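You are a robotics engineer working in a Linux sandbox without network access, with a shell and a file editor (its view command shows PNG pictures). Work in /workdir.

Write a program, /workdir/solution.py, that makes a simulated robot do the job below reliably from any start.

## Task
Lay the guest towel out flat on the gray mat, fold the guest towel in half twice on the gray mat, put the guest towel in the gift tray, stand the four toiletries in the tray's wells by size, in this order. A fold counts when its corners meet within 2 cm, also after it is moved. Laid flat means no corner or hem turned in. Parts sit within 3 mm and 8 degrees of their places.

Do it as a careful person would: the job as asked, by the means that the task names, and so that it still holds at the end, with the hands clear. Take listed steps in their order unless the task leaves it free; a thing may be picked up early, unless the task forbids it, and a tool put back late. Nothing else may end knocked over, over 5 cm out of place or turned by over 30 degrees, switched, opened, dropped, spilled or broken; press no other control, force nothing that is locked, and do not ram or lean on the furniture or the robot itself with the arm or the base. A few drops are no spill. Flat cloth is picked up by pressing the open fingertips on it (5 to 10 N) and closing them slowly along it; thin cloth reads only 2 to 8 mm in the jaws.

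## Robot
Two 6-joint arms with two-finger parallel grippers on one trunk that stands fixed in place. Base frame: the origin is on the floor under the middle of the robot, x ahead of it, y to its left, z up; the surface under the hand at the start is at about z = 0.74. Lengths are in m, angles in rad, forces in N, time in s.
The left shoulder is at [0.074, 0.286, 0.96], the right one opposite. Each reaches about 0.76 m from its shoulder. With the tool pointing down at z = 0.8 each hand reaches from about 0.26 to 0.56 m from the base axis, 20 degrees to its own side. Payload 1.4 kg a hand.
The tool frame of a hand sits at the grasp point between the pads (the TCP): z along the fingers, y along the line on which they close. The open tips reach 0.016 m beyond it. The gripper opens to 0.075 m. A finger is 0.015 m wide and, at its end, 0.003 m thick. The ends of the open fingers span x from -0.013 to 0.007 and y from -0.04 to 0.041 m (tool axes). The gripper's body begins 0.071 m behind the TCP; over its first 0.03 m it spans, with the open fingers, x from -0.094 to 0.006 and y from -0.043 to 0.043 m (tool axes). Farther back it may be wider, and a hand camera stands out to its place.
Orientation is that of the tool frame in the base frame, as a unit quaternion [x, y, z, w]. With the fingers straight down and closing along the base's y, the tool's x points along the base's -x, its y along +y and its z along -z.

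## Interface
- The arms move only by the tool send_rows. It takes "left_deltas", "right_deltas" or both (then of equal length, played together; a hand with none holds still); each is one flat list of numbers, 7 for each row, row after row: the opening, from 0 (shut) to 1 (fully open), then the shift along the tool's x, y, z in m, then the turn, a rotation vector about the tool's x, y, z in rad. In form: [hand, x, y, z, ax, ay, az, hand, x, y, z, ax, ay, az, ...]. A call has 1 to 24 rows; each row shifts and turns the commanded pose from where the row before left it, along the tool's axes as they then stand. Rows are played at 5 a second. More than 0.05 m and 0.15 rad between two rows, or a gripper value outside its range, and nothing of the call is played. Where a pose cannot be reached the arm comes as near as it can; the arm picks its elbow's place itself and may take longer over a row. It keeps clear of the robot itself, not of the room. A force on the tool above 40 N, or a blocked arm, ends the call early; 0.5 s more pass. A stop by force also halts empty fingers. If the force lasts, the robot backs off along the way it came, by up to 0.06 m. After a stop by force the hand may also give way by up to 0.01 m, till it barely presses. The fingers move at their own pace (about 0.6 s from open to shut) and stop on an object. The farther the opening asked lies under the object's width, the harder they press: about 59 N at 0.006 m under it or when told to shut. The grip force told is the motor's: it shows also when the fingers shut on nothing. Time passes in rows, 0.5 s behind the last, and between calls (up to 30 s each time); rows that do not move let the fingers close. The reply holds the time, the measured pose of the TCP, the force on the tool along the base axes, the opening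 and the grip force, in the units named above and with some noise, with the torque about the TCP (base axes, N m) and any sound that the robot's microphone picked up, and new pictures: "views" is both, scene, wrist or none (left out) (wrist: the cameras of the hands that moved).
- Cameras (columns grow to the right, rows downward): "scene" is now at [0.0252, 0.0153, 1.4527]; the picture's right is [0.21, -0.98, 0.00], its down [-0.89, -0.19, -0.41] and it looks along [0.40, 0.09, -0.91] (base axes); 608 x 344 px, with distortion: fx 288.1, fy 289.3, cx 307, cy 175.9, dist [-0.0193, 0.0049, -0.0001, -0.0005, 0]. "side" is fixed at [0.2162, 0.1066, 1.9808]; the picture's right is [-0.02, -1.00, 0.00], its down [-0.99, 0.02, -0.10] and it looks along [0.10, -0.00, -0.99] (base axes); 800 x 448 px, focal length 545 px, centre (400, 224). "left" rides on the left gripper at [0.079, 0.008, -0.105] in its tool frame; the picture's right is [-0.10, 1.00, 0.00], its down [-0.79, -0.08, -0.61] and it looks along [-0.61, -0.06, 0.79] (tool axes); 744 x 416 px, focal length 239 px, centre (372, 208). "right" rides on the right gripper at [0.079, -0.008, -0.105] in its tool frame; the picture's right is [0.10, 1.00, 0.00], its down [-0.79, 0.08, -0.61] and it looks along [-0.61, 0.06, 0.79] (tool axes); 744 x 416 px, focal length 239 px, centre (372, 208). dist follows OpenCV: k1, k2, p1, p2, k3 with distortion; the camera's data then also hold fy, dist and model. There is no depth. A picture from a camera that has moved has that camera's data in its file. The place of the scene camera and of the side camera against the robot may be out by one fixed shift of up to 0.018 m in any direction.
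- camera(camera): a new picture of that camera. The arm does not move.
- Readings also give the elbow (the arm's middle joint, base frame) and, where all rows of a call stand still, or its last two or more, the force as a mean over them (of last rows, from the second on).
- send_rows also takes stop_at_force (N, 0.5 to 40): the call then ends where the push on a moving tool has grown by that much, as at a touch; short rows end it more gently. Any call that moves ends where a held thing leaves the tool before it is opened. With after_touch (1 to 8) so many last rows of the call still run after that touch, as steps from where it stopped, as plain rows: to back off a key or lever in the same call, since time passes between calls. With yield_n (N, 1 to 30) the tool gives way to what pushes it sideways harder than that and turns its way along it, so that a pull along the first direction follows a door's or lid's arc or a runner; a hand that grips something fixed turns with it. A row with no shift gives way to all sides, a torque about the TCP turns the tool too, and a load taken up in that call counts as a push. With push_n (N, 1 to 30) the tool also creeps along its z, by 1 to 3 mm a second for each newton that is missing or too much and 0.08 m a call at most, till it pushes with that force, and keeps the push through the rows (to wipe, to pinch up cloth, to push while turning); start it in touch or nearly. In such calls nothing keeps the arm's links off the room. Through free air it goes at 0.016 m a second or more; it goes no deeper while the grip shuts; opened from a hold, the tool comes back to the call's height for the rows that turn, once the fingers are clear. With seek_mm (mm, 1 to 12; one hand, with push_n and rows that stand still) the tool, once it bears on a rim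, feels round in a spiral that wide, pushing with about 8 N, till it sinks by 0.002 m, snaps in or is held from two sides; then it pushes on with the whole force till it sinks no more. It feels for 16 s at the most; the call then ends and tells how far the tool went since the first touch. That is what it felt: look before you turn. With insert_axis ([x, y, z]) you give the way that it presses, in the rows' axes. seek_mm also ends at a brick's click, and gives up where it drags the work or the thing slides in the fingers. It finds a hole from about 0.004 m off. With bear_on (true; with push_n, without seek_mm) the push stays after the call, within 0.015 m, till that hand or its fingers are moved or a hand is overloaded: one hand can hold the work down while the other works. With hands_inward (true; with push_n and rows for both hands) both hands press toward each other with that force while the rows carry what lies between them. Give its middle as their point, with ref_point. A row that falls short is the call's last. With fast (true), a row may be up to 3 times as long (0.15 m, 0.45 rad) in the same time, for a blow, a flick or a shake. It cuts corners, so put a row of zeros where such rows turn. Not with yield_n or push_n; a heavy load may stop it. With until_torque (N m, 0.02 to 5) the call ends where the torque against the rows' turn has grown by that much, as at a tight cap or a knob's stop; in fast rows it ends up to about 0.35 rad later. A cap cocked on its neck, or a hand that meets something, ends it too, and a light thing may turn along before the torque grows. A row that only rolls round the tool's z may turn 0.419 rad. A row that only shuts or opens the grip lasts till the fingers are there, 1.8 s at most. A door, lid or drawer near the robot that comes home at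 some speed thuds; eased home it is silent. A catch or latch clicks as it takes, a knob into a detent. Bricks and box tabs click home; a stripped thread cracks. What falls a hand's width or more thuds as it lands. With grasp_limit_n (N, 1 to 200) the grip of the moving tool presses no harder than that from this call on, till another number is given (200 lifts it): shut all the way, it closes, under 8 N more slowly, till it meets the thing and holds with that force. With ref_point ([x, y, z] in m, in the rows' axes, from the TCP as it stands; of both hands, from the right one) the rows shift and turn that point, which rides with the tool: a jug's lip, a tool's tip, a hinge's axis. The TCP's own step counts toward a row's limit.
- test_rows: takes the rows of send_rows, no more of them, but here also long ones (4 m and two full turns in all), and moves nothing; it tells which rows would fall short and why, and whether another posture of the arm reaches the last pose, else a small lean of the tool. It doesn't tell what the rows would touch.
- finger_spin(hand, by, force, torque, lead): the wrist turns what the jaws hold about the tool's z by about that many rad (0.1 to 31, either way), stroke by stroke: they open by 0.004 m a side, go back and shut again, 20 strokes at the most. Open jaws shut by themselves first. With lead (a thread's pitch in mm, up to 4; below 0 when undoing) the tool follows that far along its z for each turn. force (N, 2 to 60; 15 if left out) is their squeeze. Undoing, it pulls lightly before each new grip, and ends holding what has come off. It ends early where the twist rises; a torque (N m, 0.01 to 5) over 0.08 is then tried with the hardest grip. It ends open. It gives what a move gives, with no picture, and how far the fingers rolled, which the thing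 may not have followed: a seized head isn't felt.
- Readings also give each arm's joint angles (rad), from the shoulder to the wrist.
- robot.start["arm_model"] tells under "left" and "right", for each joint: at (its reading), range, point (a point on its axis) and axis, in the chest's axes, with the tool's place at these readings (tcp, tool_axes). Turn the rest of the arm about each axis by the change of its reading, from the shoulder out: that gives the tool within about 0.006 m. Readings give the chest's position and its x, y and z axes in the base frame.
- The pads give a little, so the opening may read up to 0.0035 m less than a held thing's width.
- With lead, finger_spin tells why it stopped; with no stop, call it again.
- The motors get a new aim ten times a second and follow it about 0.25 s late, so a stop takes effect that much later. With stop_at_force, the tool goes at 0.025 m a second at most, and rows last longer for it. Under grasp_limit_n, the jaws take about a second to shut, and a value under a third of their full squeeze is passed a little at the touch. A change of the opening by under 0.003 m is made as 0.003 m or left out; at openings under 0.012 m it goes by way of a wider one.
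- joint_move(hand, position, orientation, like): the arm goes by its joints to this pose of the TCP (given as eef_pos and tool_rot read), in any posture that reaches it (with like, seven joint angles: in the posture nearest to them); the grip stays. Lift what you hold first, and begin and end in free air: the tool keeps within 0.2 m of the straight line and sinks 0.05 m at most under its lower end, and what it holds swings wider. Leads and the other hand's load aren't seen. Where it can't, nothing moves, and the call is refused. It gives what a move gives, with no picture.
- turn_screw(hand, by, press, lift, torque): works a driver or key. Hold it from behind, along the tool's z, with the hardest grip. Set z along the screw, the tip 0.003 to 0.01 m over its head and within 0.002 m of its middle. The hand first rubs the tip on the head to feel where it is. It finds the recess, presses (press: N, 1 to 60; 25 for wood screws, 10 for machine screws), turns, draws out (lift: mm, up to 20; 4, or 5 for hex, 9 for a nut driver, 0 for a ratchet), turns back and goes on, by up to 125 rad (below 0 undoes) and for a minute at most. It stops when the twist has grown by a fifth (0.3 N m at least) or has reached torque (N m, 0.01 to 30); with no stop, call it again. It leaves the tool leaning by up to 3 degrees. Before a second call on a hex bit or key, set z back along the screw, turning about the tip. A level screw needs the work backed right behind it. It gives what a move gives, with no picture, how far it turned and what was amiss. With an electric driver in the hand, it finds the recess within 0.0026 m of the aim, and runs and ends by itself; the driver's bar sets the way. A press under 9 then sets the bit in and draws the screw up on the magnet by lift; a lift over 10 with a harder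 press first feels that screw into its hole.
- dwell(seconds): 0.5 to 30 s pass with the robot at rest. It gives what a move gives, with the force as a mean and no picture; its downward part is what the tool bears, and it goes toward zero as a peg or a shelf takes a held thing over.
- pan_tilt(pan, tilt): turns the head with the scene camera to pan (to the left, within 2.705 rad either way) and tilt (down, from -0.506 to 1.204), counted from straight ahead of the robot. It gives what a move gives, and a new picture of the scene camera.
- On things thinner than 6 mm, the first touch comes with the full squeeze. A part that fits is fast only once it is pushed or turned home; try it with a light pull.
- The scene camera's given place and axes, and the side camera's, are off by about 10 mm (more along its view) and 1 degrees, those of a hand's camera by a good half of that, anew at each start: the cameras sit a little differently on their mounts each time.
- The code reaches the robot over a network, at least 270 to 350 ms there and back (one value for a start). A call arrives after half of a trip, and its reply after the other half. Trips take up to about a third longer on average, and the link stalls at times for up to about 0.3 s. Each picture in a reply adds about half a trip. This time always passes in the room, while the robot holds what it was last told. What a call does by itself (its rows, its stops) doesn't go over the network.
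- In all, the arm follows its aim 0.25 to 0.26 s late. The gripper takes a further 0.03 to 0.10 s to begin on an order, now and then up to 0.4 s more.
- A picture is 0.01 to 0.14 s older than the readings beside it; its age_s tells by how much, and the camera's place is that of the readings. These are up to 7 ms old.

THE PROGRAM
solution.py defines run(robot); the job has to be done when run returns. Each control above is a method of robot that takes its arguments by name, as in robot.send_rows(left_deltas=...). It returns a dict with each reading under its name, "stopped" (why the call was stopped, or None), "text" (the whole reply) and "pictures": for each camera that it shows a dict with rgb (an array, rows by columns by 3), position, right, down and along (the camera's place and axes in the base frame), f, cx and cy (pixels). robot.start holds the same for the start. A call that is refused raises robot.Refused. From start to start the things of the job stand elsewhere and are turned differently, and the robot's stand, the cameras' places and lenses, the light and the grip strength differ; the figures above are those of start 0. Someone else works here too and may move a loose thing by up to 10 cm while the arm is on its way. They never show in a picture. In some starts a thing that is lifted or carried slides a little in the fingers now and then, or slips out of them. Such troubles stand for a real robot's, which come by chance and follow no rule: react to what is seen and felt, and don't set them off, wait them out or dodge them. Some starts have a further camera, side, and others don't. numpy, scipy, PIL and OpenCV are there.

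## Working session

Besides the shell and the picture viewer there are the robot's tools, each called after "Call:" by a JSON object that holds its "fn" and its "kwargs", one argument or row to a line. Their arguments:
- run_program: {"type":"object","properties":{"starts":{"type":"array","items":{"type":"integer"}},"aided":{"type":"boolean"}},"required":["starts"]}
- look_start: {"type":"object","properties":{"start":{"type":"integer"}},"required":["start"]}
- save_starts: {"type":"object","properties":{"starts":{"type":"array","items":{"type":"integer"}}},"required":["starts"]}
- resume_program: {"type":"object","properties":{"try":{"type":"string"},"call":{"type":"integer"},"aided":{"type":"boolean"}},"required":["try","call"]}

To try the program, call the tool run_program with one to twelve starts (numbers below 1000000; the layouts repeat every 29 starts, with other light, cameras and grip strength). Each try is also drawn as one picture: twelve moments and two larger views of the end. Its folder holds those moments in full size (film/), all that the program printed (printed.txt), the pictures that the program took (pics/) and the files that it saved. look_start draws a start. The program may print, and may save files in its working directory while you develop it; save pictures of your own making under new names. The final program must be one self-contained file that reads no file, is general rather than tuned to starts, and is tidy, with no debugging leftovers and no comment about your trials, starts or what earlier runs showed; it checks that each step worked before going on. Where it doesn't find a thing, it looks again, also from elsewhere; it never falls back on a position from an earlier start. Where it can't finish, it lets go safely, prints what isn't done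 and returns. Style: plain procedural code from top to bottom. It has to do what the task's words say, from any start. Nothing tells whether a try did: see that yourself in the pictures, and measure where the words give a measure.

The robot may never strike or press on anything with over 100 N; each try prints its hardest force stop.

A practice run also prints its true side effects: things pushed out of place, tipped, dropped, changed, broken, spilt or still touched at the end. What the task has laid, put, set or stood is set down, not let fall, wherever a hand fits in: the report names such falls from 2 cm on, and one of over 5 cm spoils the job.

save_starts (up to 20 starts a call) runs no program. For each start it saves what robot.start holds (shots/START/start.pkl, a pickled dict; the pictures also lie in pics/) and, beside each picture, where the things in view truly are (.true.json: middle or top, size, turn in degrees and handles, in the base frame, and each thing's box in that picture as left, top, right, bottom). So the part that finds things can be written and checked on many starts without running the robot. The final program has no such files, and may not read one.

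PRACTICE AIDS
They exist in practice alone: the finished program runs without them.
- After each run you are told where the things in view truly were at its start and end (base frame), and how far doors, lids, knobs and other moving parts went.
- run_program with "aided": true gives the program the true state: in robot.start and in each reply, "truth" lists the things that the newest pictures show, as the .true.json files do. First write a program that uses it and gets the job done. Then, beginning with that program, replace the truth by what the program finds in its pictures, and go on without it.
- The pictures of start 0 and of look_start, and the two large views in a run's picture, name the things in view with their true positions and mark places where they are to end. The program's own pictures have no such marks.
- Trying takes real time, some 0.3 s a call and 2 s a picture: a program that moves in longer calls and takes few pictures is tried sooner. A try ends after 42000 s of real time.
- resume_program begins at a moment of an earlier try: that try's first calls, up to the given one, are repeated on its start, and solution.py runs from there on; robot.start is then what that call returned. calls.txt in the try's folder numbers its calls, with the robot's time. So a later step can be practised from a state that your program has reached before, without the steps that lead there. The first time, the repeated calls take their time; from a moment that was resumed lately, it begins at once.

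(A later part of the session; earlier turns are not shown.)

View /workdir/runs/055_start10240/film.png

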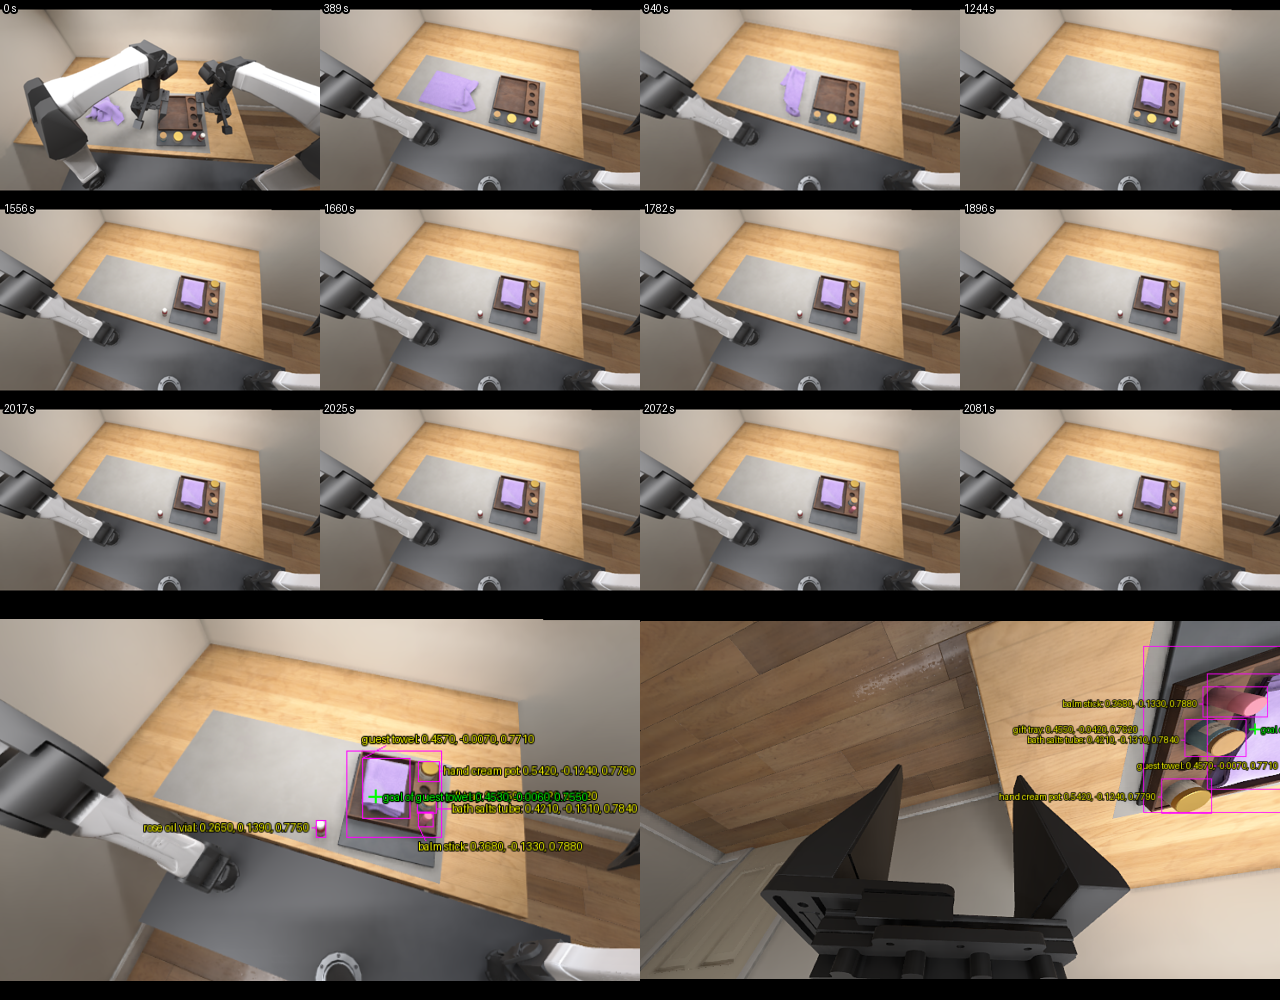

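```bash
cd /workdir && cat src/j_things.py src/k_wells.py src/l_main.py
```

```text
# ---------------------------------------------------------------- seeing the toiletries

# the body's radius and length; the cap's radius and lower end; the whole height; how deep the fingertips reach down;
# how high the foot's rounded edge shows
TOILETRIES = {"pot": (0.0253, 0.035, 0.0255, 0.035, 0.046, 0.022, 0.001),
              "tube": (0.0185, 0.049, 0.0175, 0.0515, 0.058, 0.028, 0.0),
              "vial": (0.0142, 0.043, 0.0108, 0.0525, 0.07, 0.04, 0.002),
              "balm": (0.0108, 0.044, 0.011, 0.045, 0.065, 0.03, 0.001)}


def own_colour(view, name):
    """How much each pixel looks like this toiletry's telling colour: gold, teal, dark red or pink."""
    red, yellow = view["red"], view["yellow"]
    if name == "pot":
        return ramp(yellow - red, 0.2, 0.42)
    if name == "tube":
        return ramp(-red, 0.06, 0.18)
    reddish = ramp(red - yellow, 0.18, 0.42) * ramp(red + 0.5 * yellow, 0.08, 0.24)
    return reddish * ramp(red, 0.75, 0.55) if name == "balm" else reddish


def upright(axis):
    """Axes whose z is this axis."""
    return Rotation.align_vectors([axis], [UP])[0].as_matrix()


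def thing_outline(name, eye):
    """Points and tangents of the edges that a toiletry shows to an eye, all in its own frame."""
    radius, shoulder, cap, neck, height, _, heel = TOILETRIES[name]
    parts, points, tangents = ((radius, heel, shoulder), (cap, neck, height)), [], []
    for r, z in ((radius, heel), (cap, neck), (cap, height)):
        out = ray(np.arange(0, 2 * np.pi, 0.002 / r))
        points.append(at(out * r, z))
        tangents.append(at(left_of(out), 0.0))
    for r, low, high in parts:
        heights = np.arange(low + 0.001, high, 0.002)
        for side in ray(heading(eye) + np.array([1, -1]) * np.arccos(min(r / length(eye[:2]), 1))):
            points.append(at(np.tile(side * r, (len(heights), 1)), heights))
            tangents.append(np.tile(UP, (len(heights), 1)))
    points, tangents = np.vstack(points), np.vstack(tangents)
    sight = points[:, None] + unit(eye - points)[:, None] * np.arange(1, 40)[:, None] * 0.0015
    hidden = sum((length(sight[..., :2]) < r - 0.0003) & (sight[..., 2] > low) & (sight[..., 2] < high) for r, low, high in parts)
    return points[~hidden.any(1)], tangents[~hidden.any(1)]


def grain(layers, faint):
    """The edges in layers of a picture as two maps: the cosine and the sine of twice their direction."""
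    dx, dy = (np.dstack([cv2.Sobel(layer, cv2.CV_32F, *order) / 8 for layer in layers]) for order in ((1, 0), (0, 1)))
    strength = length(np.dstack([dx, dy])) + 1e-6
    ridge = (strength / cv2.dilate(strength, np.ones((5, 5), np.uint8))) ** 2
    return np.dstack([(dy ** 2 - dx ** 2).sum(2), -2 * (dx * dy).sum(2)]) * (ridge / strength / np.hypot(strength, faint))[..., None]


def fit_thing(view, name, foot, axes, spread):
    """A toiletry's foot and axes as a picture tells, and how well its outline then lies on edges.

    The spread is that of its middle along its own axes, and of its tilts about the first two."""
    edges = grain([view["light"], 2 * view["red"], 2 * view["yellow"]], 0.04)
    edges += 0.6 * grain([cv2.GaussianBlur(own_colour(view, name), (0, 0), 0.8)], 0.15)
    half, chance = UP * TOILETRIES[name][4] / 2, np.random.default_rng(0)
    mean, shape = np.zeros(5), np.diag(spread) * 1.3
    for count, blur in zip([5000, 2000] + [400] * 8, np.geomspace(2.0, 0.6, 10)):
        tried = mean + chance.normal(size=(count, 5)) @ shape.T * (np.arange(count) > 0)[:, None]
        turned = axes @ Rotation.from_rotvec(tried[:, 2:] @ np.eye(3, k=-1)).as_matrix()
        feet = foot + (tried[:, :3] + half) @ axes.T - turned @ half
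        points, tangents = thing_outline(name, (view["p"] - feet[0]) @ turned[0])
        pixels = project(view, feet[:, None] + points @ turned.transpose(0, 2, 1))
        run = project(view, feet[0] + (points + tangents * 1e-3) @ turned[0].T) - pixels[0]
        twice = ray(2 * np.arctan2(run[:, 1], run[:, 0])) * length(run)[:, None] / length(run).sum()
        soft = cv2.GaussianBlur(edges, (0, 0), blur) * np.hypot(blur, 1)
        agrees = sum(sample(soft[..., k], pixels) @ twice[:, k] for k in range(2))
        best = tried[np.argsort(0.012 * ((tried / spread) ** 2).sum(1) - agrees)[:30]]
        mean, shape = best[:5].mean(0), np.linalg.cholesky(1.3 * np.cov(best.T) + 0.05 * shape @ shape.T)
    return feet[0], turned[0], agrees[0]


def ground(xy):
    """The height of what a toiletry would rest on at this place."""
    return max([MAT_TOP] + [top for name, (pose, half, _, top) in state["solids"].items()
                            if name not in TOILETRIES and box_distance(in_frame(xy, pose), half) < 0])


def thing_pixels(view, name, foot, axes):
    """The pixels that show a toiletry's body, and those that show its cap."""
    radius, _, top_radius, neck, height = TOILETRIES[name][:5]
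    ring = ray(np.arange(16) * np.pi / 8)
    body, cap = (covered(view, foot + np.vstack([at(ring * r, a), at(ring * r, b)]) @ axes.T)
                 for r, a, b in ((radius, 0.0, neck), (top_radius, neck, height)))
    return (body & ~cap, cap) if (view["p"] - foot) @ axes[:, 2] > neck else (body, cap & ~body)


def find_thing(view, name, middle, size):
    """The foot and axes of a toiletry that stands or lies around a place, or None."""
    radius, height = TOILETRIES[name][::4]
    own = (own_colour(view, name) * ~view["hidden"]).astype(np.float32)
    grid = plan_grid(0.004, middle - size, middle + size)
    blobs = ndimage.gaussian_filter(sample(own, project(view, at(grid, RIM))), 2)
    peaks = (blobs == ndimage.maximum_filter(blobs, 11)) & (blobs > 0.05)
    best = 0.4, None
    for spot in grid[peaks][np.argsort(-blobs[peaks])[:3]]:
        pixel = project(view, at(spot, RIM))
        reach = int(0.06 * view["f"][0] / max((at(spot, RIM) - view["p"]) @ view["R"][:, 2], 0.08))

        def patch(image, times):
            return cv2.getRectSubPix(image.astype(np.float32), (2 * times * reach + 1,) * 2, tuple(np.round(pixel)))
        layers = [patch(image, 2) for image in (own, own, view["light"])]
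        for axis in (UP, *at(ray(np.arange(24) * np.pi / 12), 0.0)):
            axes, level = upright(axis), ground(spot) + (height / 2 if axis[2] else radius)
            centre = on_level(view, np.round(pixel), level)
            body, cap = (patch(part, 1) > 0.5 for part in thing_pixels(view, name, centre - axis * height / 2, axes))
            coloured = {"pot": cap, "balm": body | cap}.get(name, body)
            contrast = (share(cap) - share(body)) * min(cap.sum(), body.sum(), 1)
            inside, around, shade = (cv2.filter2D(layer, -1, weights.astype(np.float32))[reach:-reach, reach:-reach]
                                     for layer, weights in zip(layers, (coloured, grown(body | cap, reach // 3), contrast)))
            fits = inside / (0.3 * coloured.sum() + 0.7 * around + 1)
            score = fits * (1 + 0.4 * np.clip(shade, -1, 1)) * (1 + 0.15 * axis[2])
            if score.max() > best[0]:
                shift = np.array(np.unravel_index(score.argmax(), score.shape))[::-1] - reach
                best = score.max(), (on_level(view, np.round(pixel) + shift, level) - axis * height / 2, axes)
    state['score']=best[0]
    return best[1]


def note_thing(name, foot, axes):
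    """Keep a toiletry's pose, and the room that it takes."""
    radius, height = TOILETRIES[name][::4]
    axis = axes[:, 2]
    middle, flat = foot + axis * height / 2, length(axis[:2])
    state["things"][name] = foot, axes
    state["solids"][name] = (np.append(middle[:2], heading(axis)), np.array([height / 2 * flat, 0.0]), radius,
                             middle[2] + height / 2 * abs(axis[2]) + radius * flat)


def without_things(view, names):
    """The picture with these toiletries blanked out."""
    parts = [part for name in names for part in thing_pixels(view, name, *state["things"][name])]
    return {**view, "hidden": view["hidden"] | grown(np.any(parts, 0), 2)} if parts else view


# ---------------------------------------------------------------- standing the toiletries in their wells

SPINS = np.arange(24) * np.pi / 12
GRIP_FORCE = 40.0
NUDGES = np.array([[0, 0], [1, 0], [-1, 0], [0, 1], [0, -1]]) * 0.002


def note_tray(pose):
    state["tray"] = pose
    state["solids"].update(tray_solids(pose))
    if "towel" in state["solids"]:
        state["solids"]["towel"] = np.append(from_frame(COMPARTMENT, pose), pose[2]), np.array([0.06, 0.09]), 0.0, 0.795


def well(name, tray=None):
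    return at(from_frame([WELL_LINE, WELLS[name][0]], state["tray"] if tray is None else tray), FLOOR)


def without_load(view):
    """The picture with the towel and the toiletries blanked out."""
    return without_things({**view, "hidden": view["hidden"] | grown(cloth(view) > 0.5, 2)}, state["things"])


def other_views():
    """Pictures of the table from the head and then from the hands, each taken only when it is asked for."""
    park(HANDS)
    yield look("scene")
    for pan in (-0.3, 0.8):
        view = seen("scene", state["robot"].pan_tilt(pan=pan, tilt=1.1))
        state["robot"].pan_tilt(pan=0.3, tilt=1.1)
        yield view
    for hand, x, y in (("right", 0.36, -0.28), ("right", 0.33, -0.05), ("left", 0.33, 0.1), ("left", 0.36, 0.45)):
        travel({hand: ([x, y, 0.97], (bearing(hand, [x, y]), 0.0, 0.3))}, JAW, "wrist")
        view = seen(hand)
        park([hand])
        yield view


def shows(view, name, foot, axes, share=0.25):
    """Whether a picture has such a share of a toiletry's colour where it would be at this pose."""
    body, cap = thing_pixels(view, name, foot, axes)
    return own_colour(view, name)[grown(body | cap, 2)].sum() > share * (cap if name == "pot" else body).sum() > 1


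def take_stock(stood):
    """Note anew where the tray and the toiletries are; returns those of the stood ones that are still in their wells.

    A stood one is sought elsewhere only when no picture shows it there."""
    known, tray = {}, None
    for view in other_views():
        if tray is None:
            tray = tray_near(without_load(view))
            if tray is not None and (length(tray - state["tray"]) > 0.03 or length(tray[:2] - state["tray"][:2]) > 0.008):
                note_tray(tray)
        for name in [name for name in ("pot", "tube", "balm", "vial") if name not in known]:
            pose = (well(name), np.eye(3)) if name in stood else state["things"].get(name)
            if pose is None or not shows(view, name, *pose, 0.08 if name in stood else 0.25):
                pose = None if name in stood else find_thing(without_things(view, known), name, state["mat"][:2], 0.7)
            if pose is not None:
                known[name] = pose
                note_thing(name, *pose)
        if tray is not None and len(known) == len(TOILETRIES):
            break
    state["things"] = known
    log("stock", tray, [(name, off_truth(name, *pose)) for name, pose in known.items()])
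    return stood if stood <= set(known) else take_stock(stood & set(known))


def tray_near(view):
    """The tray's pose in a picture: near where it was last seen, else anywhere; None if it doesn't show."""
    pose, counts = fit_tray(view, state["tray"], (6, 4, 3, 2))
    return pose if counts[1] > max(0.5 * counts[0], 40) else find_tray(view)


def grasp_pose(name, foot, axes, spin, lean):
    """The fingertips' middle and the hand's axes for a grasp across a toiletry's upper part."""
    R = axes @ grip_axes(np.stack(np.broadcast_arrays(spin, 0.0, lean), -1))
    return foot + axes[:, 2] * (TOILETRIES[name][4] - TOILETRIES[name][5] + 0.006) + R[..., 2] * 0.006, R


def best_spin(hand, name, foot, axes, lean, spare):
    """The turn about a toiletry's axis that leaves arm, hand and camera the most room, and a cost that is above 10 if none does."""
    tips, R = grasp_pose(name, foot, axes, SPINS, lean)
    places = tips - R[..., 2] * TIP
    points = hand_points(hand, min(2 * TOILETRIES[name][0] + spare, JAW))
    margin = np.minimum(*(reach_margin(hand, places + UP * z, R) for z in (-0.005, 0.06)))
    room = clearance(places[:, None] + points @ R.transpose(0, 2, 1), [name]).min(1)
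    low = foot + UP * 0.013 + unit(at(R[..., 0], 0.0)) * TOILETRIES[name][0]
    sight = low + np.linspace(0.1, 0.6, 8)[:, None, None] * (places + R @ [0.079, 0.0, -0.105] - low)
    cost = ramp(-margin, -0.4, 0) + 1.5 * ramp(-room, -0.012, 0) + 0.8 * ramp(-clearance(sight, [name]).min(0), -0.01, 0)
    cost += 0.1 * np.abs(joint_angles(hand, places, R)[0][:, 5]) + 10 * (margin < 0.08) + 10 * (room < -0.002)
    return SPINS[cost.argmin()], cost.min() + ramp(length(foot[:2] - arm_base(hand)), 0.4, 0.7)


def plan_move(name):
    """The hand and its lean that serve best to take a toiletry to its well, or to a bare place if it lies, and that place."""
    foot, axes = state["things"][name]
    lying = axes[2, 2] < 0.5
    plans = []
    for hand in HANDS:
        for lean in (-0.9, -0.8, 0.8, 0.9, 1.0, 1.1) if lying else np.arange(-8, 10) * 0.1:
            cost = best_spin(hand, name, foot, axes, lean, 0.018)[1] + abs(lean - 0.1) + 3 * (lying and lean < 0)
            plans += [(cost + best_spin(hand, name, goal, np.eye(3), lean, 0.012)[1] + 2 * length(goal - foot), hand, lean, goal)
                      for goal in (free_spots(name) if lying else [well(name)])]
    plan = min(plans, key=lambda plan: plan[0])
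    log("plan", name, plan)
    return plan[1:]


def free_spots(name):
    """Bare, level places near a toiletry, where it can be stood."""
    spots = plan_grid(0.02, (0.24, -0.25), (0.45, 0.45)).reshape(-1, 2)
    level = box_distance(in_frame(spots, state["mat"]), MAT) < -0.03
    for other, (pose, half, rounding, _) in state["solids"].items():
        beside = box_distance(in_frame(spots, pose), half) - rounding
        level &= np.abs(beside) > 0.03 if other == "board" else (beside > 0.045) | (other == name)
    nearest = np.argsort(length(spots[level] - state["things"][name][0][:2]))
    return [at(spot, ground(spot)) for spot in spots[level][nearest[:40:4]]]


def close_look(hand, name):
    """Find a toiletry anew in the hand's newest picture; returns whether it is there."""
    view = seen(hand)
    others = {"vial", "balm"} & set(state["things"]) - {name}
    found = find_thing(without_things(view, others), name, state["things"][name][0][:2], 0.13)
    guesses = [pose for pose in (found, state["things"][name]) if pose is not None and shows(view, name, *pose)]
    if not guesses:
        return False
    foot, axes, agrees = max((fit_thing(view, name, *pose, np.array([0.005] * 3 + [0.12 if pose[1][2, 2] < 0.5 else 0.01] * 2))
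                              for pose in guesses), key=lambda fit: fit[2])
    if agrees < 0.55:
        leaning = fit_thing(view, name, *guesses[0], np.array([0.007] * 3 + [0.22] * 2))
        foot, axes, agrees = leaning if leaning[2] > agrees + 0.2 else (foot, axes, agrees)
    if axes[2, 2] < 0.5 and name == "balm":
< truncated lines 276-367 >
...tate["aim"][hand][1], rows=2)] + [air_step(hand, place, wish) for place, wish in zip(places, angles)]
    return move({hand: path + [air_step(hand, tip, last, rows=2), step(rows=3)]}, 0.04, "wrist")


def well_in_view(hand, name):
    """Where the hand's newest picture shows the bottom of a toiletry's well, or None."""
    view = without_load(seen(hand))

    def sight(x):
        return nudged(view, np.array([x[4], x[5], 0, 0, 0, -x[3]])), tray_edges(x[:3], view["p"])
    for guess in (lambda: state["tray"], lambda: find_tray(view)):
        pose = guess()
        if pose is not None:
            x, counts = fit_outlines([(sight, range(6))], np.append(pose, [0, 0, 0]), [0.015, 0.015, 0.05, 0.005, 0.012, 0.012], (16, 11, 8, 5, 3, 2))
            log("tray", x - np.append(state["tray"], [0, 0, 0]), counts)
            if counts[0, 1] > max(0.6 * counts[0, 0], 30):
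                note_tray(x[:3])
                fitted = sight(x)[0]
                return view["p"] + view["R"] @ fitted["R"].T @ (well(name) - fitted["p"])
    return None


def set_upright(hand, name, held, spot=None):
    """Carry the held toiletry to its well, or to a bare spot, line it up by sight and press it down; returns whether it is down."""
    misses, pushes = 0, 0
    if not bring(hand, name, held, well(name) if spot is None else spot):
        return False
    for _ in range(20):
        held = in_hand(hand, name, held)
        bottom = held and (well_in_view(hand, name) if spot is None else spot)
        if bottom is None or pushes == len(NUDGES):
            return False
        p, R = measured(hand)
        foot, tilt = p + R @ held[0], np.arccos(min((R @ held[1])[2, 2], 1))
        off = foot - bottom - at(from_frame(NUDGES[pushes], np.array([0, 0, heading(R[:, 0])])), STRIP_TOP - FLOOR + 0.006)
        slack = (0.001 if spot is None else 0.004) + 0.0004 * misses
        log("well", off, round(tilt, 2), truth_in_well(name))
        misses += 1
        if length(off[:2]) > 0.025 or tilt > 0.25:
            bring(hand, name, held, bottom)
        elif length(off[:2]) > slack or abs(off[2]) > slack + 0.003 or tilt > 0.035 + 0.004 * misses:
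            correct({hand: standing_pose(hand, held, foot - off)}, "wrist", 1.0 if misses < 4 else 0.6)
        else:
            move({hand: [step(rows=12)]}, push_n=6.0, insert_axis=(-state["aim"][hand][1][2]).tolist(), views=DEV_VIEWS)
            p, R = measured(hand)
            log("sunk", p + R @ held[0] - bottom, state["reply"][hand + "_ft_force"], truth_in_well(name))
            if spot is not None or (p + R @ held[0] - bottom)[2] < 0.005:
                return True
            p = state["aim"][hand][0]
            move({hand: [step(p + UP * 0.022, rows=2), step(p + UP * 0.012, rows=2), step(rows=3)]}, views="wrist")
            misses, pushes = 0, pushes + 1
    return False


def release(hand, name):
    """Open the hand a little, and draw it up."""
    p, jaw = state["aim"][hand][0], min(2 * TOILETRIES[name][0] + 0.014, JAW)
    path = [step(jaw=jaw, rows=3), step(rows=2), step(p + UP * 0.02, rows=2), step(p + UP * 0.06), step(jaw=JAW, rows=3)]
    move({hand: path}, grasp_limit_n=200, views="wrist")


def in_well(hand, name):
    """Whether the hand's newest picture shows a toiletry upright and down in its well."""
    bottom = well_in_view(hand, name)
    if bottom is None:
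        return False
    foot, _, agrees = fit_thing(seen(hand), name, bottom + UP * 0.003, np.eye(3), np.array([0.003, 0.003, 0.006, 0.01, 0.01]))
    log("in well", name, foot - bottom, agrees, truth_in_well(name))
    least = 0.3 if shows(seen(hand), name, foot, np.eye(3)) else 0.45
    if agrees < least or length(foot[:2] - bottom[:2]) > 0.006 or foot[2] - bottom[2] > 0.008:
        return False
    note_thing(name, well(name), np.eye(3))
    return True


def stand_in_well(name):
    """One go at taking a toiletry to its well, or at standing it up if it lies; returns whether it is in its well."""
    plan = approach(name)
    if plan is None:
        return False
    hand, goal, grasp = plan
    if length(state["things"][name][0][:2] - well(name)[:2]) < 0.02 and in_well(hand, name):
        return True
    spot = goal if state["things"][name][1][2, 2] < 0.5 else None
    held = pick(hand, name, *grasp)
    held = held and in_hand(hand, name, held)
    down = held and set_upright(hand, name, held, spot)
    if not down and grip_width(hand) > TOILETRIES[name][0]:
        held = held and in_hand(hand, name, held)
        if held:
            spot = min(free_spots(name), key=lambda spot: best_spin(hand, name, spot, np.eye(3), held_lean(held), 0.012)[1])
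        if not held or not set_upright(hand, name, held, spot):
            move({hand: [step(rows=24)]}, push_n=3.0, insert_axis=(-state["aim"][hand][1][2]).tolist())
    release(hand, name)
    if down and spot is None and in_well(hand, name):
        return True
    close_look(hand, name)
    return False


def stand_toiletries():
    """Stand each toiletry in its well, the widest first; returns the names of those that aren't there in the end."""
    goes, stood = dict.fromkeys(TOILETRIES, 0), set()
    while True:
        stood = take_stock(stood)
        to_do = [name for name in TOILETRIES if name in state["things"] and name not in stood and goes[name] < 6]
        if not to_do:
            return [name for name in TOILETRIES if name not in stood]
        for name in to_do:
            if dev_late(): return to_do
            goes[name] += 1
            if not stand_in_well(name):
                log("AGAIN", name)
                break
            log("DONE", name)
            stood.add(name)


# ---------------------------------------------------------------- the job

def look_around():
    """Learn how the robot stands, and where mat, tray, board and toiletries are; returns whether the mat and the tray showed."""
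    if not any(survey() and state["tray"] is not None for _ in range(3)):
        return False
    note_tray(state["tray"])
    for view in other_views():
        board = find_board(view, state["tray"])
        if board is not None:
            state["solids"]["board"] = board, BOARD_HALF, 0.0, BOARD_TOP
            break
    return True


def folded_outline(size, facing, thick):
    """The folded towel's rim, pose and half size, and whether it is a rectangle of about this size."""
    rim, _ = towel_outline(thick)
    pose, half = packet_pose(rim, facing)
    log("packet", pose, half, round(area(rim) / (4 * half.prod()), 2))
    return rim, pose, half, np.abs(half - size).max() < 0.016 and area(rim) > 3.3 * half.prod()


def lie_together(stack):
    """Whether the corners that a look has shown lie together; a top layer that isn't smooth may hide more."""
    return stack is not None and stack[1] > 0.8 and widest(stack[0]) < MEET - 0.001


def corners_meet(pose, half, margin, *steps):
    """Look at the folded towel's corners; returns whether they surely meet, also after some steps. Less will do as time runs out."""
    stack = peek_at_stack(from_frame(half, pose), ray(pose[2] + np.array([0, np.pi / 2])), ground(pose[:2]) + 0.018)
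    covered = state.pop("covered", None)
    if not lie_together(stack):
        return False
    if covered is not None:
        note_overlap(in_frame(from_frame(half + stack[0][0], pose), np.append(covered, pose[2])))
    note_look(stack[0], [0, 1, 2, 3])
    log("CHANCE", round(chance(), 3), round(chance(*steps), 3), round(widest(stack[0]), 4), (state["guesses"][0].mean(0)[1:] * 100).round(1).tolist())
    return chance(*steps) + margin > 0.9 - 0.4 * spent() ** 2


def packet_home():
    """The pose at which the left hand opens the folded towel best."""
    place = state["place"]
    return np.append(from_frame([0.085, max(0.29 - place[1], -0.07)], place), place[2] - np.pi / 2)


def push_packet(pose, goal):
    """Push the folded towel to a pose; it lags a little behind the turning fingers."""
    if slide(pose[:2], goal[:2] - pose[:2], 1.05 * (wrap(goal[2] - pose[2] + 0.6) - 0.6)):
        state["open"] = goal[2]; state["expect"] = goal
    note_step(TURNING)


def fold_once(lies):
    """Lay the towel flat and fold it in half. Like the steps that follow, this returns how the towel then lies."""
    take_stock(set())
    state["place"] = work_place()
    rim = lay_flat(lies)
    log("FLAT" if rim is not None else "NOT FLAT")
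    return "anyhow" if rim is None else "halved" if first_fold(rim) else "unhandy"


def fold_again():
    """Push the strip to where the left hand folds it best, check its corners, and fold it a second time."""
    place = state["place"]
    for pushed in (False, True):
        rim, _, _, regular = folded_outline(STRIP_HALF, place[2] - np.pi / 2, 0.008)
        dev_strip()
        near_left, near_right, far_right, far_left = corners = corners_of(rim)
        state["corners"] = far_left
        if not regular:
            return "askew"
        spare = MAT[1] - 0.012 - in_frame(corners, state["mat"])[:, 1].max()
        leftward = np.clip(max(0.2 - far_right[1], 0.06 - room_around(corners).min()), 0, 0.12)
        shift = from_frame([np.clip(-in_frame(near_left, place)[0], -0.04, 0.03), min(leftward, spare)], place) - place[:2]
        if pushed or length(shift) < 0.025:
            break
        slide((near_left + far_left) / 2 + unit(far_right - far_left) * 0.06, shift)
    along = unit(far_right - far_left)
    state.update(open=heading(along), guesses=first_guesses(), covered=None)
    for near, far, outward, layers in ((near_right, far_right, along, [0, 1]), (near_left, far_left, -along, [3, 2])):
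        axes = np.array([left_of(along), outward])
        stack = peek_at_stack(far, axes, MAT_TOP + 0.009)
        log("STRIP", round(length(far - near), 4), stack and round(widest(stack[0]), 4))
        if spent() < 0.75 and (length(far - near) > 0.134 or stack is not None and not lie_together(stack)):
            return "askew"
        if stack is not None:
            note_look(stack[0][:, ::-1], layers)
        if stack is not None and far is far_right:
            state["covered"] = far + stack[0][0] @ axes
    note_step(SECOND_FOLD)
    return "folded" if second_fold(rim) else "halved"


def check_fold():
    """See whether the corners meet on the mat so well that they are likely to stay together on the way to the tray."""
    _, pose, half, regular = folded_outline(PACKET_HALF, state["open"], 0.016)
    tw("fold2")
    state["corners"] = from_frame(half, pose)
    if not regular:
        return "halved"
    return "ready" if corners_meet(pose, half, 0.17, CARRYING) or spent() > 0.75 else "askew"


def put_in_tray():
    """Carry the folded towel into the tray; where it lies awkwardly for that, it is first pushed and turned on the mat."""
    take_stock(set())
    for pushed in (False, True):
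        rim, pose, half, regular = folded_outline(PACKET_HALF, state["open"], 0.016)
        if not regular:
            return "anyhow"
        if pushed: tw("after slide")
        options = landings(half, tray_poses(half), FLOOR)
        cost, hand, grip, end = plan_carry(pose, half, options)
        log("plan", round(cost, 2), round(options[0][0], 2))
        goal, better = (pose, cost) if pushed or cost < options[0][0] + 0.8 else handy_pose(pose, half, options)
        if better > cost - 0.4:
            break
        push_packet(pose, goal)
    state["expect"] = end["pose"]
    log("carry", hand, grip["side"], grip["turn"], end["turn"], end["cant"], STEEP, end["pose"])
    if cost > 16 or not take({hand: grip}, rim, 10):
        note_step(JOSTLING)
        return "folded"
    note_step(CARRYING)
    return "in the tray" if carry_packet(hand, grip, end) else "anyhow"


def check_in_tray():
    """See whether the towel lies within the tray's compartment with its corners together; if they aren't, take it out again."""
    for pushed in (False, True):
        rim, pose, half, regular = folded_outline(PACKET_HALF, state["open"], 0.016)
        tw("after nudge" if pushed else "after tray")
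        if not regular or ground(pose[:2]) < FLOOR:
            return "anyhow"
        local = in_frame(rim, state["tray"]) - COMPARTMENT
        low, high = np.percentile(local, [2, 98], axis=0)
        log("lies", in_frame(pose, state["expect"]), wrap(pose[2] - state["expect"][2]), low + COMPARTMENT_HALF, COMPARTMENT_HALF - high)
        out = np.maximum(high, -low) > COMPARTMENT_HALF + 0.004
        if pushed or not out.any():
            break
        slide(pose[:2], from_frame(-out.astype(float) * (low + high) / 2, state["tray"]) - state["tray"][:2])
        note_step(JOSTLING)
    log("TRAY", state["whole"], round(area(rim) / (4 * half.prod()), 3))
    if state["whole"] and area(rim) > 3.57 * half.prod() and corners_meet(pose, half, 0.0):
        return "done"
    if spent() > 0.75:
        return "uneven"
    goals = [packet_home() + change for change in ([0, 0, 0], [0.04, 0, -np.pi / 2], [0.04, -0.06, -np.pi / 2])]
    goals = [goal for goal in goals if room_around(goal[:2]) > 0.11] or goals[:1]
    cost, hand, grip, end = plan_carry(pose, half, landings(half, goals, MAT_TOP))
    state["expect"] = end["pose"]
    state["corners"] = from_frame(half, end["pose"])
    state["whole"] = False
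    log("carry", hand, grip["side"], grip["turn"], end["turn"], end["cant"], STEEP, end["pose"])
    if cost < 16 and not take({hand: grip}, rim, 10):
        return "in the tray"
    return "askew" if cost < 16 and carry_packet(hand, grip, end) else "anyhow"


def fold_towel():
    """Work the towel from step to step, going back where one hasn't worked; returns how it lies in the end."""
    steps = {"halved": fold_again, "folded": check_fold, "ready": put_in_tray, "in the tray": check_in_tray}
    lies, passed = "heaped", []
    while lies not in ("done", "uneven") and spent() < 1:
        if lies in steps and passed.count(lies) < 3:
            passed.append(lies)
            lies = steps[lies]()
        else:
            lies, passed = fold_once("askew" if lies in steps else lies), []
        log("STATE", lies)
        let_go()
    return lies


def do_job():
    """Do the steps in their order; returns what isn't done."""
    if not look_around():
        return "the mat or the tray wasn't found, so nothing is done"
    state["berth"] = 0.015
    lies = fold_towel()
    if lies not in ("done", "uneven"):
        return "the towel isn't folded and in the tray, and the toiletries aren't in their wells"
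    state["berth"], state["solids"]["towel"] = 0.0, None
    note_tray(state["tray"])
    undone = [f"the {name} isn't in its well" for name in stand_toiletries()]
    return ", ".join(["the folded towel's corners don't meet"] * (lies == "uneven") + undone)


def run(robot):
    begin(robot)
    try:
        undone = do_job()
    except (robot.Refused, LookupError) as trouble:
        undone = f"the job was given up ({trouble})"
    let_go()
    park(HANDS)
    print("Not done: " + undone if undone else "Done.")
```

```bash
cd /workdir && grep -n "WELLS\b\|WELL_LINE\|STRIP_TOP" src/*.py | head -20; sed -n 265,375p <(cat src/j_things.py src/k_wells.py); ls runs/055_start10240/pics | wc -l; ls runs/055_start10240/pics | tail -60 | tr '\n' ' '
```

```text
src/dev.py:72:    return f"TRUE {np.round((t['centre'][:2]-from_frame([WELL_LINE,WELLS[name][0]],np.array([*y['centre'][:2],np.radians(y['yaw'])])))*1000,1)} z {t['foot_top_z'][0]} tilt {t['tilt']}"
src/e_tray.py:6:WALL, BOARD_TOP, FLOOR, STRIP_TOP, RIM = 0.005, 0.75, 0.7565, 0.769, 0.774
src/e_tray.py:7:STRIP, WELL_LINE = 0.0507, 0.0862
src/e_tray.py:9:WELLS = {"pot": (0.0818, 0.026), "vial": (0.0199, 0.0153), "tube": (-0.0381, 0.0193), "balm": (-0.092, 0.0113)}
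src/e_tray.py:27:        shown, top = local @ n[:2] < a @ n - 0.03, STRIP_TOP if n[0] > 0 else RIM
src/e_tray.py:30:    for along, radius in WELLS.values():
src/e_tray.py:31:        centre = np.array([WELL_LINE, along])
src/e_tray.py:34:        rows.append(edge(at(centre, STRIP_TOP) + n * radius, at(left_of(n), 0.0), -n, LIGHT, slant > 0.2))
src/e_tray.py:45:    boxes = [((0, 0), (u, v), FLOOR), (((u + STRIP) / 2, 0), ((u - STRIP) / 2, v), STRIP_TOP)]
src/k_wells.py:18:    return at(from_frame([WELL_LINE, WELLS[name][0]], state["tray"] if tray is None else tray), FLOOR)
src/k_wells.py:262:        off = foot - bottom - at(from_frame(NUDGES[pushes], np.array([0, 0, heading(R[:, 0])])), STRIP_TOP - FLOOR + 0.006)
    others = {"vial", "balm"} & set(state["things"]) - {name}
    found = find_thing(without_things(view, others), name, state["things"][name][0][:2], 0.13)
    guesses = [pose for pose in (found, state["things"][name]) if pose is not None and shows(view, name, *pose)]
    if not guesses:
        return False
    foot, axes, agrees = max((fit_thing(view, name, *pose, np.array([0.005] * 3 + [0.12 if pose[1][2, 2] < 0.5 else 0.01] * 2))
                              for pose in guesses), key=lambda fit: fit[2])
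    if agrees < 0.55:
        leaning = fit_thing(view, name, *guesses[0], np.array([0.007] * 3 + [0.22] * 2))
        foot, axes, agrees = leaning if leaning[2] > agrees + 0.2 else (foot, axes, agrees)
    if axes[2, 2] < 0.5 and name == "balm":
        ends = foot + np.array([np.linspace(0.004, 0.016, 9), np.linspace(0.049, 0.061, 9)])[..., None] * axes[:, 2]
        pinkness = np.median(sample(view["red"] - view["yellow"], project(view, ends)), 1)
        if pinkness[0] > pinkness[1]:
            foot, axes = foot + axes[:, 2] * TOILETRIES[name][4], axes * [-1, 1, -1]
        log("pink", pinkness, axes[:, 2])
    log("close", name, round(state["score"], 2), len(guesses), round(agrees, 2), off_truth(name, foot, axes))
    if agrees > 0.4:
        note_thing(name, foot, axes)
    return agrees > 0.4


def approach(name):
    """Bring an open hand over a toiletry by sight; returns the hand, where it is to go and the pose for the grasp, or None."""
    plan = None
    for _ in range(6):
        before, height = state["things"][name], 0.022 if plan else 0.05
        hand, lean, goal = plan = plan or plan_move(name)
        tip, R = grasp_pose(name, *before, best_spin(hand, name, *before, lean, 0.018)[0], lean)
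        park([other for other in HANDS if other != hand])
        over = tip + UP * (TOILETRIES[name][5] + height)
        if not travel({hand: (over, grip_angles(R))}, JAW, "wrist") or not close_look(hand, name):
            return None
        foot, axes = state["things"][name]
        moved = length(foot - before[0]) + 0.03 * length(axes[:, 2] - before[1][:, 2])
        if moved > 0.03 or best_spin(hand, name, foot, axes, lean, 0.018)[1] > 10:
            plan = None
        elif height < 0.03 and moved < 0.014 and length(fingertip(hand) - over) < 0.028:
            return hand, goal, tip_step(*grasp_pose(name, foot, axes, heading(-(axes.T @ R)[:, 0]), lean))[:2]
    return None


def pick(hand, name, p, R):
    """Grasp a toiletry at a pose; returns its foot and axes in the tool frame, or None."""
    width, over = 2 * TOILETRIES[name][0], measured(hand)[0][2] - p[2]
    correct({hand: (p + UP * over, R)})
    if not move({hand: [step(jaw=min(width + 0.018, JAW)), step(state["aim"][hand][0] - UP * over, rows=5), step(rows=2)]}):
        return None
    settle({hand: (p, R)}, 0.003, 1)
    move({hand: [step(jaw=0.0), step(rows=2)]}, grasp_limit_n=GRIP_FORCE, views="wrist")
    log("gripped", grip_width(hand), state["reply"][hand + "_finger_force"], measured(hand)[0] - p)
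    (p, R), (foot, axes) = measured(hand), state["things"][name]
    pitch = np.arctan2(*(R.T @ axes)[::2, 2])
    return (R.T @ (foot - p) * [1, 0, 1], turn([0, pitch, 0]), 0.0) if abs(grip_width(hand) - width) < 0.007 else None


def in_hand(hand, name, held):
    """The held toiletry's foot and axes in the tool frame and their agreement with the hand's newest picture, or None."""
    view = seen(hand)
    p, R = view["tool"]
    fit = fit_thing(view, name, p + R @ held[0], R @ held[1], np.array([0.003, 0.001, 0.003, 0.01, 0.02]))
    if fit[2] < max(0.8 * held[2], 0.4):
        slid = max((fit_thing(view, name, p + R @ held[0] - UP * drop, R @ held[1], np.array([0.008, 0.001, 0.008, 0.02, 0.2]))
                    for drop in (0.0, 0.022)), key=lambda fit: fit[2])
        log("slid", fit[2], slid[2])
        fit = slid if slid[2] > fit[2] + 0.12 else fit
    foot, axes, agrees = fit
    log("held", name, R.T @ (foot - p), R.T @ axes[:, 2], round(agrees, 2), off_truth(name, foot, axes))
    state["things"][name] = foot, axes
    return (R.T @ (foot - p), R.T @ axes, agrees) if agrees > 0.35 and grip_width(hand) > TOILETRIES[name][0] else None


def standing_pose(hand, held, foot):
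    """The tool's pose, near its present one, that stands what it holds upright with its foot at a place."""
    R = measured(hand)[1]
    R = upright(R @ held[1][:, 2]).T @ R
    return foot - R @ held[0], R


def held_lean(held):
    return np.arctan2(-held[1][0, 2], -held[1][2, 2])


def bring(hand, name, held, goal):
    """Lift a held toiletry and carry it, with room under it to slide a little in the fingers, until it hangs over a place."""
    lean = held_lean(held)
    R = grip_axes([best_spin(hand, name, goal, np.eye(3), lean, 0.012)[0], 0.0, lean])
    tip = goal + UP * 0.055 + R @ (UP * TIP - held[0])
    ring = held[0] + at(ray(SPINS[::2]) * TOILETRIES[name][0], 0.0) @ held[1].T
    points = np.vstack([ring, ring - held[1][:, 2] * 0.036, hand_points(hand, 2 * TOILETRIES[name][0])])
    start, first, last = aimed_tip(hand) + UP * 0.03, aimed_angles(hand), unwound(hand, tip, grip_angles(R))
    count = 4 + int(max(length(tip - start) / 0.025, length(last - first) / 0.15))
    places, angles = sweep(hand, start, tip, count), np.linspace(first, last, count + 1)
    lifts = np.arange(16) * 0.008
    needed = []
    for place, wish in zip(places, angles):
        p, R = air_step(hand, place, wish)[:2]
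        around = p + points @ R.T + np.array([[0, 0, 0], [1, 1, 0], [1, -1, 0], [-1, 1, 0], [-1, -1, 0]])[:, None] * 0.004
        free = clearance(around + lifts[:, None, None, None] * UP, [name]).min((1, 2)) > 0.006
        needed.append(lifts[free.argmax() if free.any() else -1])
    places[:, 2] += ndimage.maximum_filter1d(needed, 5)
    log("bring", places[:, 2].max(), count)
    path = [tip_step(start, state["aim"][hand][1], rows=2)] + [air_step(hand, place, wish) for place, wish in zip(places, angles)]
    return move({hand: path + [air_step(hand, tip, last, rows=2), step(rows=3)]}, 0.04, "wrist")


def well_in_view(hand, name):
    """Where the hand's newest picture shows the bottom of a toiletry's well, or None."""
    view = without_load(seen(hand))

    def sight(x):
680
784_right.json 784_right.png 785_right.json 785_right.png 786_right.json 786_right.png 787_right.json 787_right.png 788_right.json 788_right.png 790_right.json 790_right.png 791_right.json 791_right.png 793_right.json 793_right.png 795_right.json 795_right.png 796_right.json 796_right.png 799_right.json 799_right.png 801_scene.json 801_scene.png 802_scene.json 802_scene.png 803_scene.json 803_scene.png 804_scene.json 804_scene.png 805_scene.json 805_scene.png 806_right.json 806_right.png 808_right.json 808_right.png 809_right.json 809_right.png 812_right.json 812_right.png 813_right.json 813_right.png 814_right.json 814_right.png 815_right.json 815_right.png 817_right.json 817_right.png 819_scene.json 819_scene.png 820_scene.json 820_scene.png 821_scene.json 821_scene.png 822_scene.json 822_scene.png 823_scene.json 823_scene.png 824_right.json 824_right.png 
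```

```bash
cd /workdir && awk '{print}' runs/055_start10240/calls.txt | cut -c1-200 | tail -330 | head -120
```

```text
444 1115.0 s send_rows
445 1117.8 s send_rows
446 1123.7 s send_rows
447 1127.2 s send_rows
448 1127.5 s camera
449 1130.2 s send_rows
450 1131.7 s send_rows
451 1134.9 s send_rows
452 1137.4 s send_rows
453 1139.0 s send_rows
454 1141.3 s send_rows
455 1141.7 s camera
456 1145.7 s send_rows
457 1150.6 s send_rows
458 1154.6 s send_rows
459 1156.2 s send_rows
460 1158.7 s send_rows
461 1161.2 s send_rows
462 1163.8 s send_rows
463 1167.4 s send_rows
464 1169.0 s send_rows
465 1173.3 s send_rows
466 1175.4 s send_rows
467 1177.6 s send_rows
468 1179.2 s send_rows
469 1181.7 s send_rows
470 1184.4 s send_rows
471 1188.1 s send_rows
472 1191.2 s send_rows
473 1191.5 s camera
474 1195.3 s send_rows
475 1198.6 s send_rows
476 1198.9 s camera
477 1199.5 s camera
478 1203.4 s send_rows
479 1205.1 s send_rows
480 1207.6 s send_rows
481 1210.0 s send_rows
482 1213.1 s send_rows
483 1217.3 s send_rows
484 1219.0 s send_rows
485 1221.7 s send_rows
486 1226.2 s send_rows
487 1226.6 s camera
488 1228.6 s send_rows
489 1231.7 s send_rows
490 1234.2 s send_rows
491 1236.6 s send_rows
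492 1239.9 s send_rows
493 1243.8 s send_rows
494 1244.2 s camera
495 1248.5 s send_rows
496 1252.5 s send_rows
497 1252.8 s camera
498 1256.8 s send_rows
499 1260.7 s send_rows
500 1264.5 s send_rows
501 1268.0 s send_rows
502 1270.9 s send_rows
503 1273.2 s send_rows
504 1279.0 s send_rows
505 1282.0 s send_rows
506 1285.6 s send_rows
507 1289.7 s send_rows
508 1293.0 s send_rows
509 1296.6 s send_rows
510 1300.0 s send_rows
511 1302.7 s send_rows
512 1304.8 s send_rows
513 1310.2 s send_rows
514 1313.2 s send_rows
515 1316.1 s send_rows
516 1319.2 s send_rows
517 1322.9 s send_rows
518 1327.1 s send_rows
519 1330.4 s send_rows
520 1334.1 s send_rows
521 1337.8 s send_rows
522 1340.5 s send_rows
523 1342.7 s send_rows
524 1348.7 s send_rows
525 1349.8 s send_rows
526 1352.7 s send_rows
527 1355.5 s send_rows
528 1358.5 s send_rows
529 1362.2 s send_rows
530 1364.4 s send_rows
531 1367.3 s send_rows
532 1370.2 s send_rows
533 1373.8 s send_rows
534 1376.1 s send_rows
535 1379.1 s send_rows
536 1382.7 s send_rows
537 1385.0 s send_rows
538 1387.9 s send_rows
539 1390.8 s send_rows
540 1393.7 s send_rows
541 1396.6 s send_rows
542 1400.3 s send_rows
543 1402.6 s send_rows
544 1405.5 s send_rows
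545 1409.1 s send_rows
546 1411.4 s send_rows
547 1417.7 s send_rows
548 1420.5 s send_rows
549 1424.1 s send_rows
550 1427.8 s send_rows
551 1432.5 s send_rows
552 1432.8 s camera
553 1434.9 s pan_tilt
554 1436.8 s pan_tilt
555 1438.7 s pan_tilt
556 1440.8 s pan_tilt
557 1443.6 s send_rows
558 1446.2 s send_rows
559 1450.3 s send_rows
560 1454.0 s send_rows
561 1457.6 s send_rows
562 1460.3 s send_rows
563 1462.5 s send_rows
```

```bash
cd /workdir && cat tools/montage.py; ls runs/055_start10240/pics/*.png | xargs -n1 basename | awk -F_ '$1>=520' | tr '\n' ' '; cat runs/055_start10240/pics/600*.json | head -c 1500
```

```text
import sys, numpy as np
from PIL import Image, ImageDraw
def montage(files, out, cols=3, scale=1.0, crop=None, labels=None):
    ims=[]
    for i,f in enumerate(files):
        im=Image.open(f).convert('RGB') if isinstance(f,str) else Image.fromarray(f)
        if crop: im=im.crop(crop)
        if scale!=1: im=im.resize((int(im.width*scale),int(im.height*scale)),Image.LANCZOS)
        d=ImageDraw.Draw(im)
        lab=labels[i] if labels else (f if isinstance(f,str) else str(i))
        d.text((3,3),str(lab)[-40:],fill=(255,255,0))
        ims.append(im)
    w=max(i.width for i in ims); h=max(i.height for i in ims)
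    rows=(len(ims)+cols-1)//cols
    M=Image.new('RGB',(w*cols,h*rows))
    for k,im in enumerate(ims): M.paste(im,((k%cols)*w,(k//cols)*h))
    M.save(out)
if __name__=='__main__':
    montage(sys.argv[4:],sys.argv[1],int(sys.argv[2]),float(sys.argv[3]))
521_scene.png 522_scene.png 523_left.png 532_scene.png 539_scene.png 540_left.png 542_scene.png 543_right.png 544_right.png 545_right.png 548_right.png 549_right.png 550_right.png 552_right.png 553_right.png 554_right.png 557_right.png 558_right.png 559_right.png 560_right.png 561_right.png 564_right.png 565_right.png 566_right.png 569_right.png 571_right.png 572_right.png 573_right.png 574_right.png 576_right.png 577_right.png 578_right.png 580_right.png 581_right.png 583_right.png 584_right.png 585_right.png 587_right.png 588_right.png 590_right.png 591_right.png 593_right.png 594_right.png 595_right.png 597_right.png 599_scene.png 600_scene.png 601_scene.png 602_scene.png 603_scene.png 604_right.png 606_right.png 607_right.png 610_right.png 611_right.png 612_right.png 613_right.png 615_right.png 616_right.png 617_right.png 618_right.png 620_right.png 621_right.png 623_right.png 624_right.png 625_right.png 626_right.png 628_right.png 630_right.png 631_right.png 633_right.png 634_right.png 635_right.png 637_right.png 639_scene.png 640_scene.png 641_scene.png 642_scene.png 643_scene.png 644_right.png 646_right.png 647_right.png 650_right.png 651_right.png 652_right.png 653_right.png 655_right.png 656_right.png 658_right.png 659_right.png 660_right.png 662_right.png 664_right.png 665_right.png 667_right.png 669_right.png 670_right.png 673_right.png 675_scene.png 676_scene.png 677_scene.png 678_scene.png 679_scene.png 680_right.png 682_right.png 683_right.png 686_right.png 688_right.png 689_right.png 690_right.png 692_right.png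 693_right.png 694_right.png 696_right.png 697_right.png 698_right.png 699_right.png 700_right.png 702_right.png 703_right.png 704_right.png 706_right.png 707_right.png 708_right.png 709_right.png 712_right.png 714_right.png 715_right.png 717_right.png 719_scene.png 720_scene.png 721_scene.png 722_scene.png 723_scene.png 724_right.png 726_right.png 727_right.png 731_right.png 733_right.png 734_right.png 735_right.png 736_right.png 738_right.png 739_right.png 741_right.png 742_right.png 744_right.png 745_right.png 746_right.png 748_right.png 749_right.png 751_right.png 753_right.png 754_right.png 757_right.png 759_scene.png 760_scene.png 761_scene.png 762_scene.png 763_scene.png 764_right.png 766_right.png 767_right.png 770_right.png 772_right.png 773_right.png 774_right.png 776_right.png 777_right.png 778_right.png 780_right.png 781_right.png 782_right.png 784_right.png 785_right.png 786_right.png 787_right.png 788_right.png 790_right.png 791_right.png 793_right.png 795_right.png 796_right.png 799_right.png 801_scene.png 802_scene.png 803_scene.png 804_scene.png 805_scene.png 806_right.png 808_right.png 809_right.png 812_right.png 813_right.png 814_right.png 815_right.png 817_right.png 819_scene.png 820_scene.png 821_scene.png 822_scene.png 823_scene.png 824_right.png {"position": [0.0288, -0.023, 1.4567], "right": [-0.2939, -0.9558, 0.0], "down": [-0.8513, 0.2618, -0.4548], "along": [0.4347, -0.1337, -0.8906], "f": 237.2, "cx": 307.0, "cy": 175.9, "fy": 238.2, "dist": [-0.0193, 0.0049, -0.0001, -0.0005, 0], "model": "radial", "age_s": 0.037}
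```

```bash
cd /workdir && P=runs/055_start10240/pics; python tools/montage.py tmp/m1.png 4 0.62 $P/{569,571,572,573,574,576,577,578,580,581,583,584,585,587,588,590,591,593,594,595}_right.png
```

```text
(no output)
```

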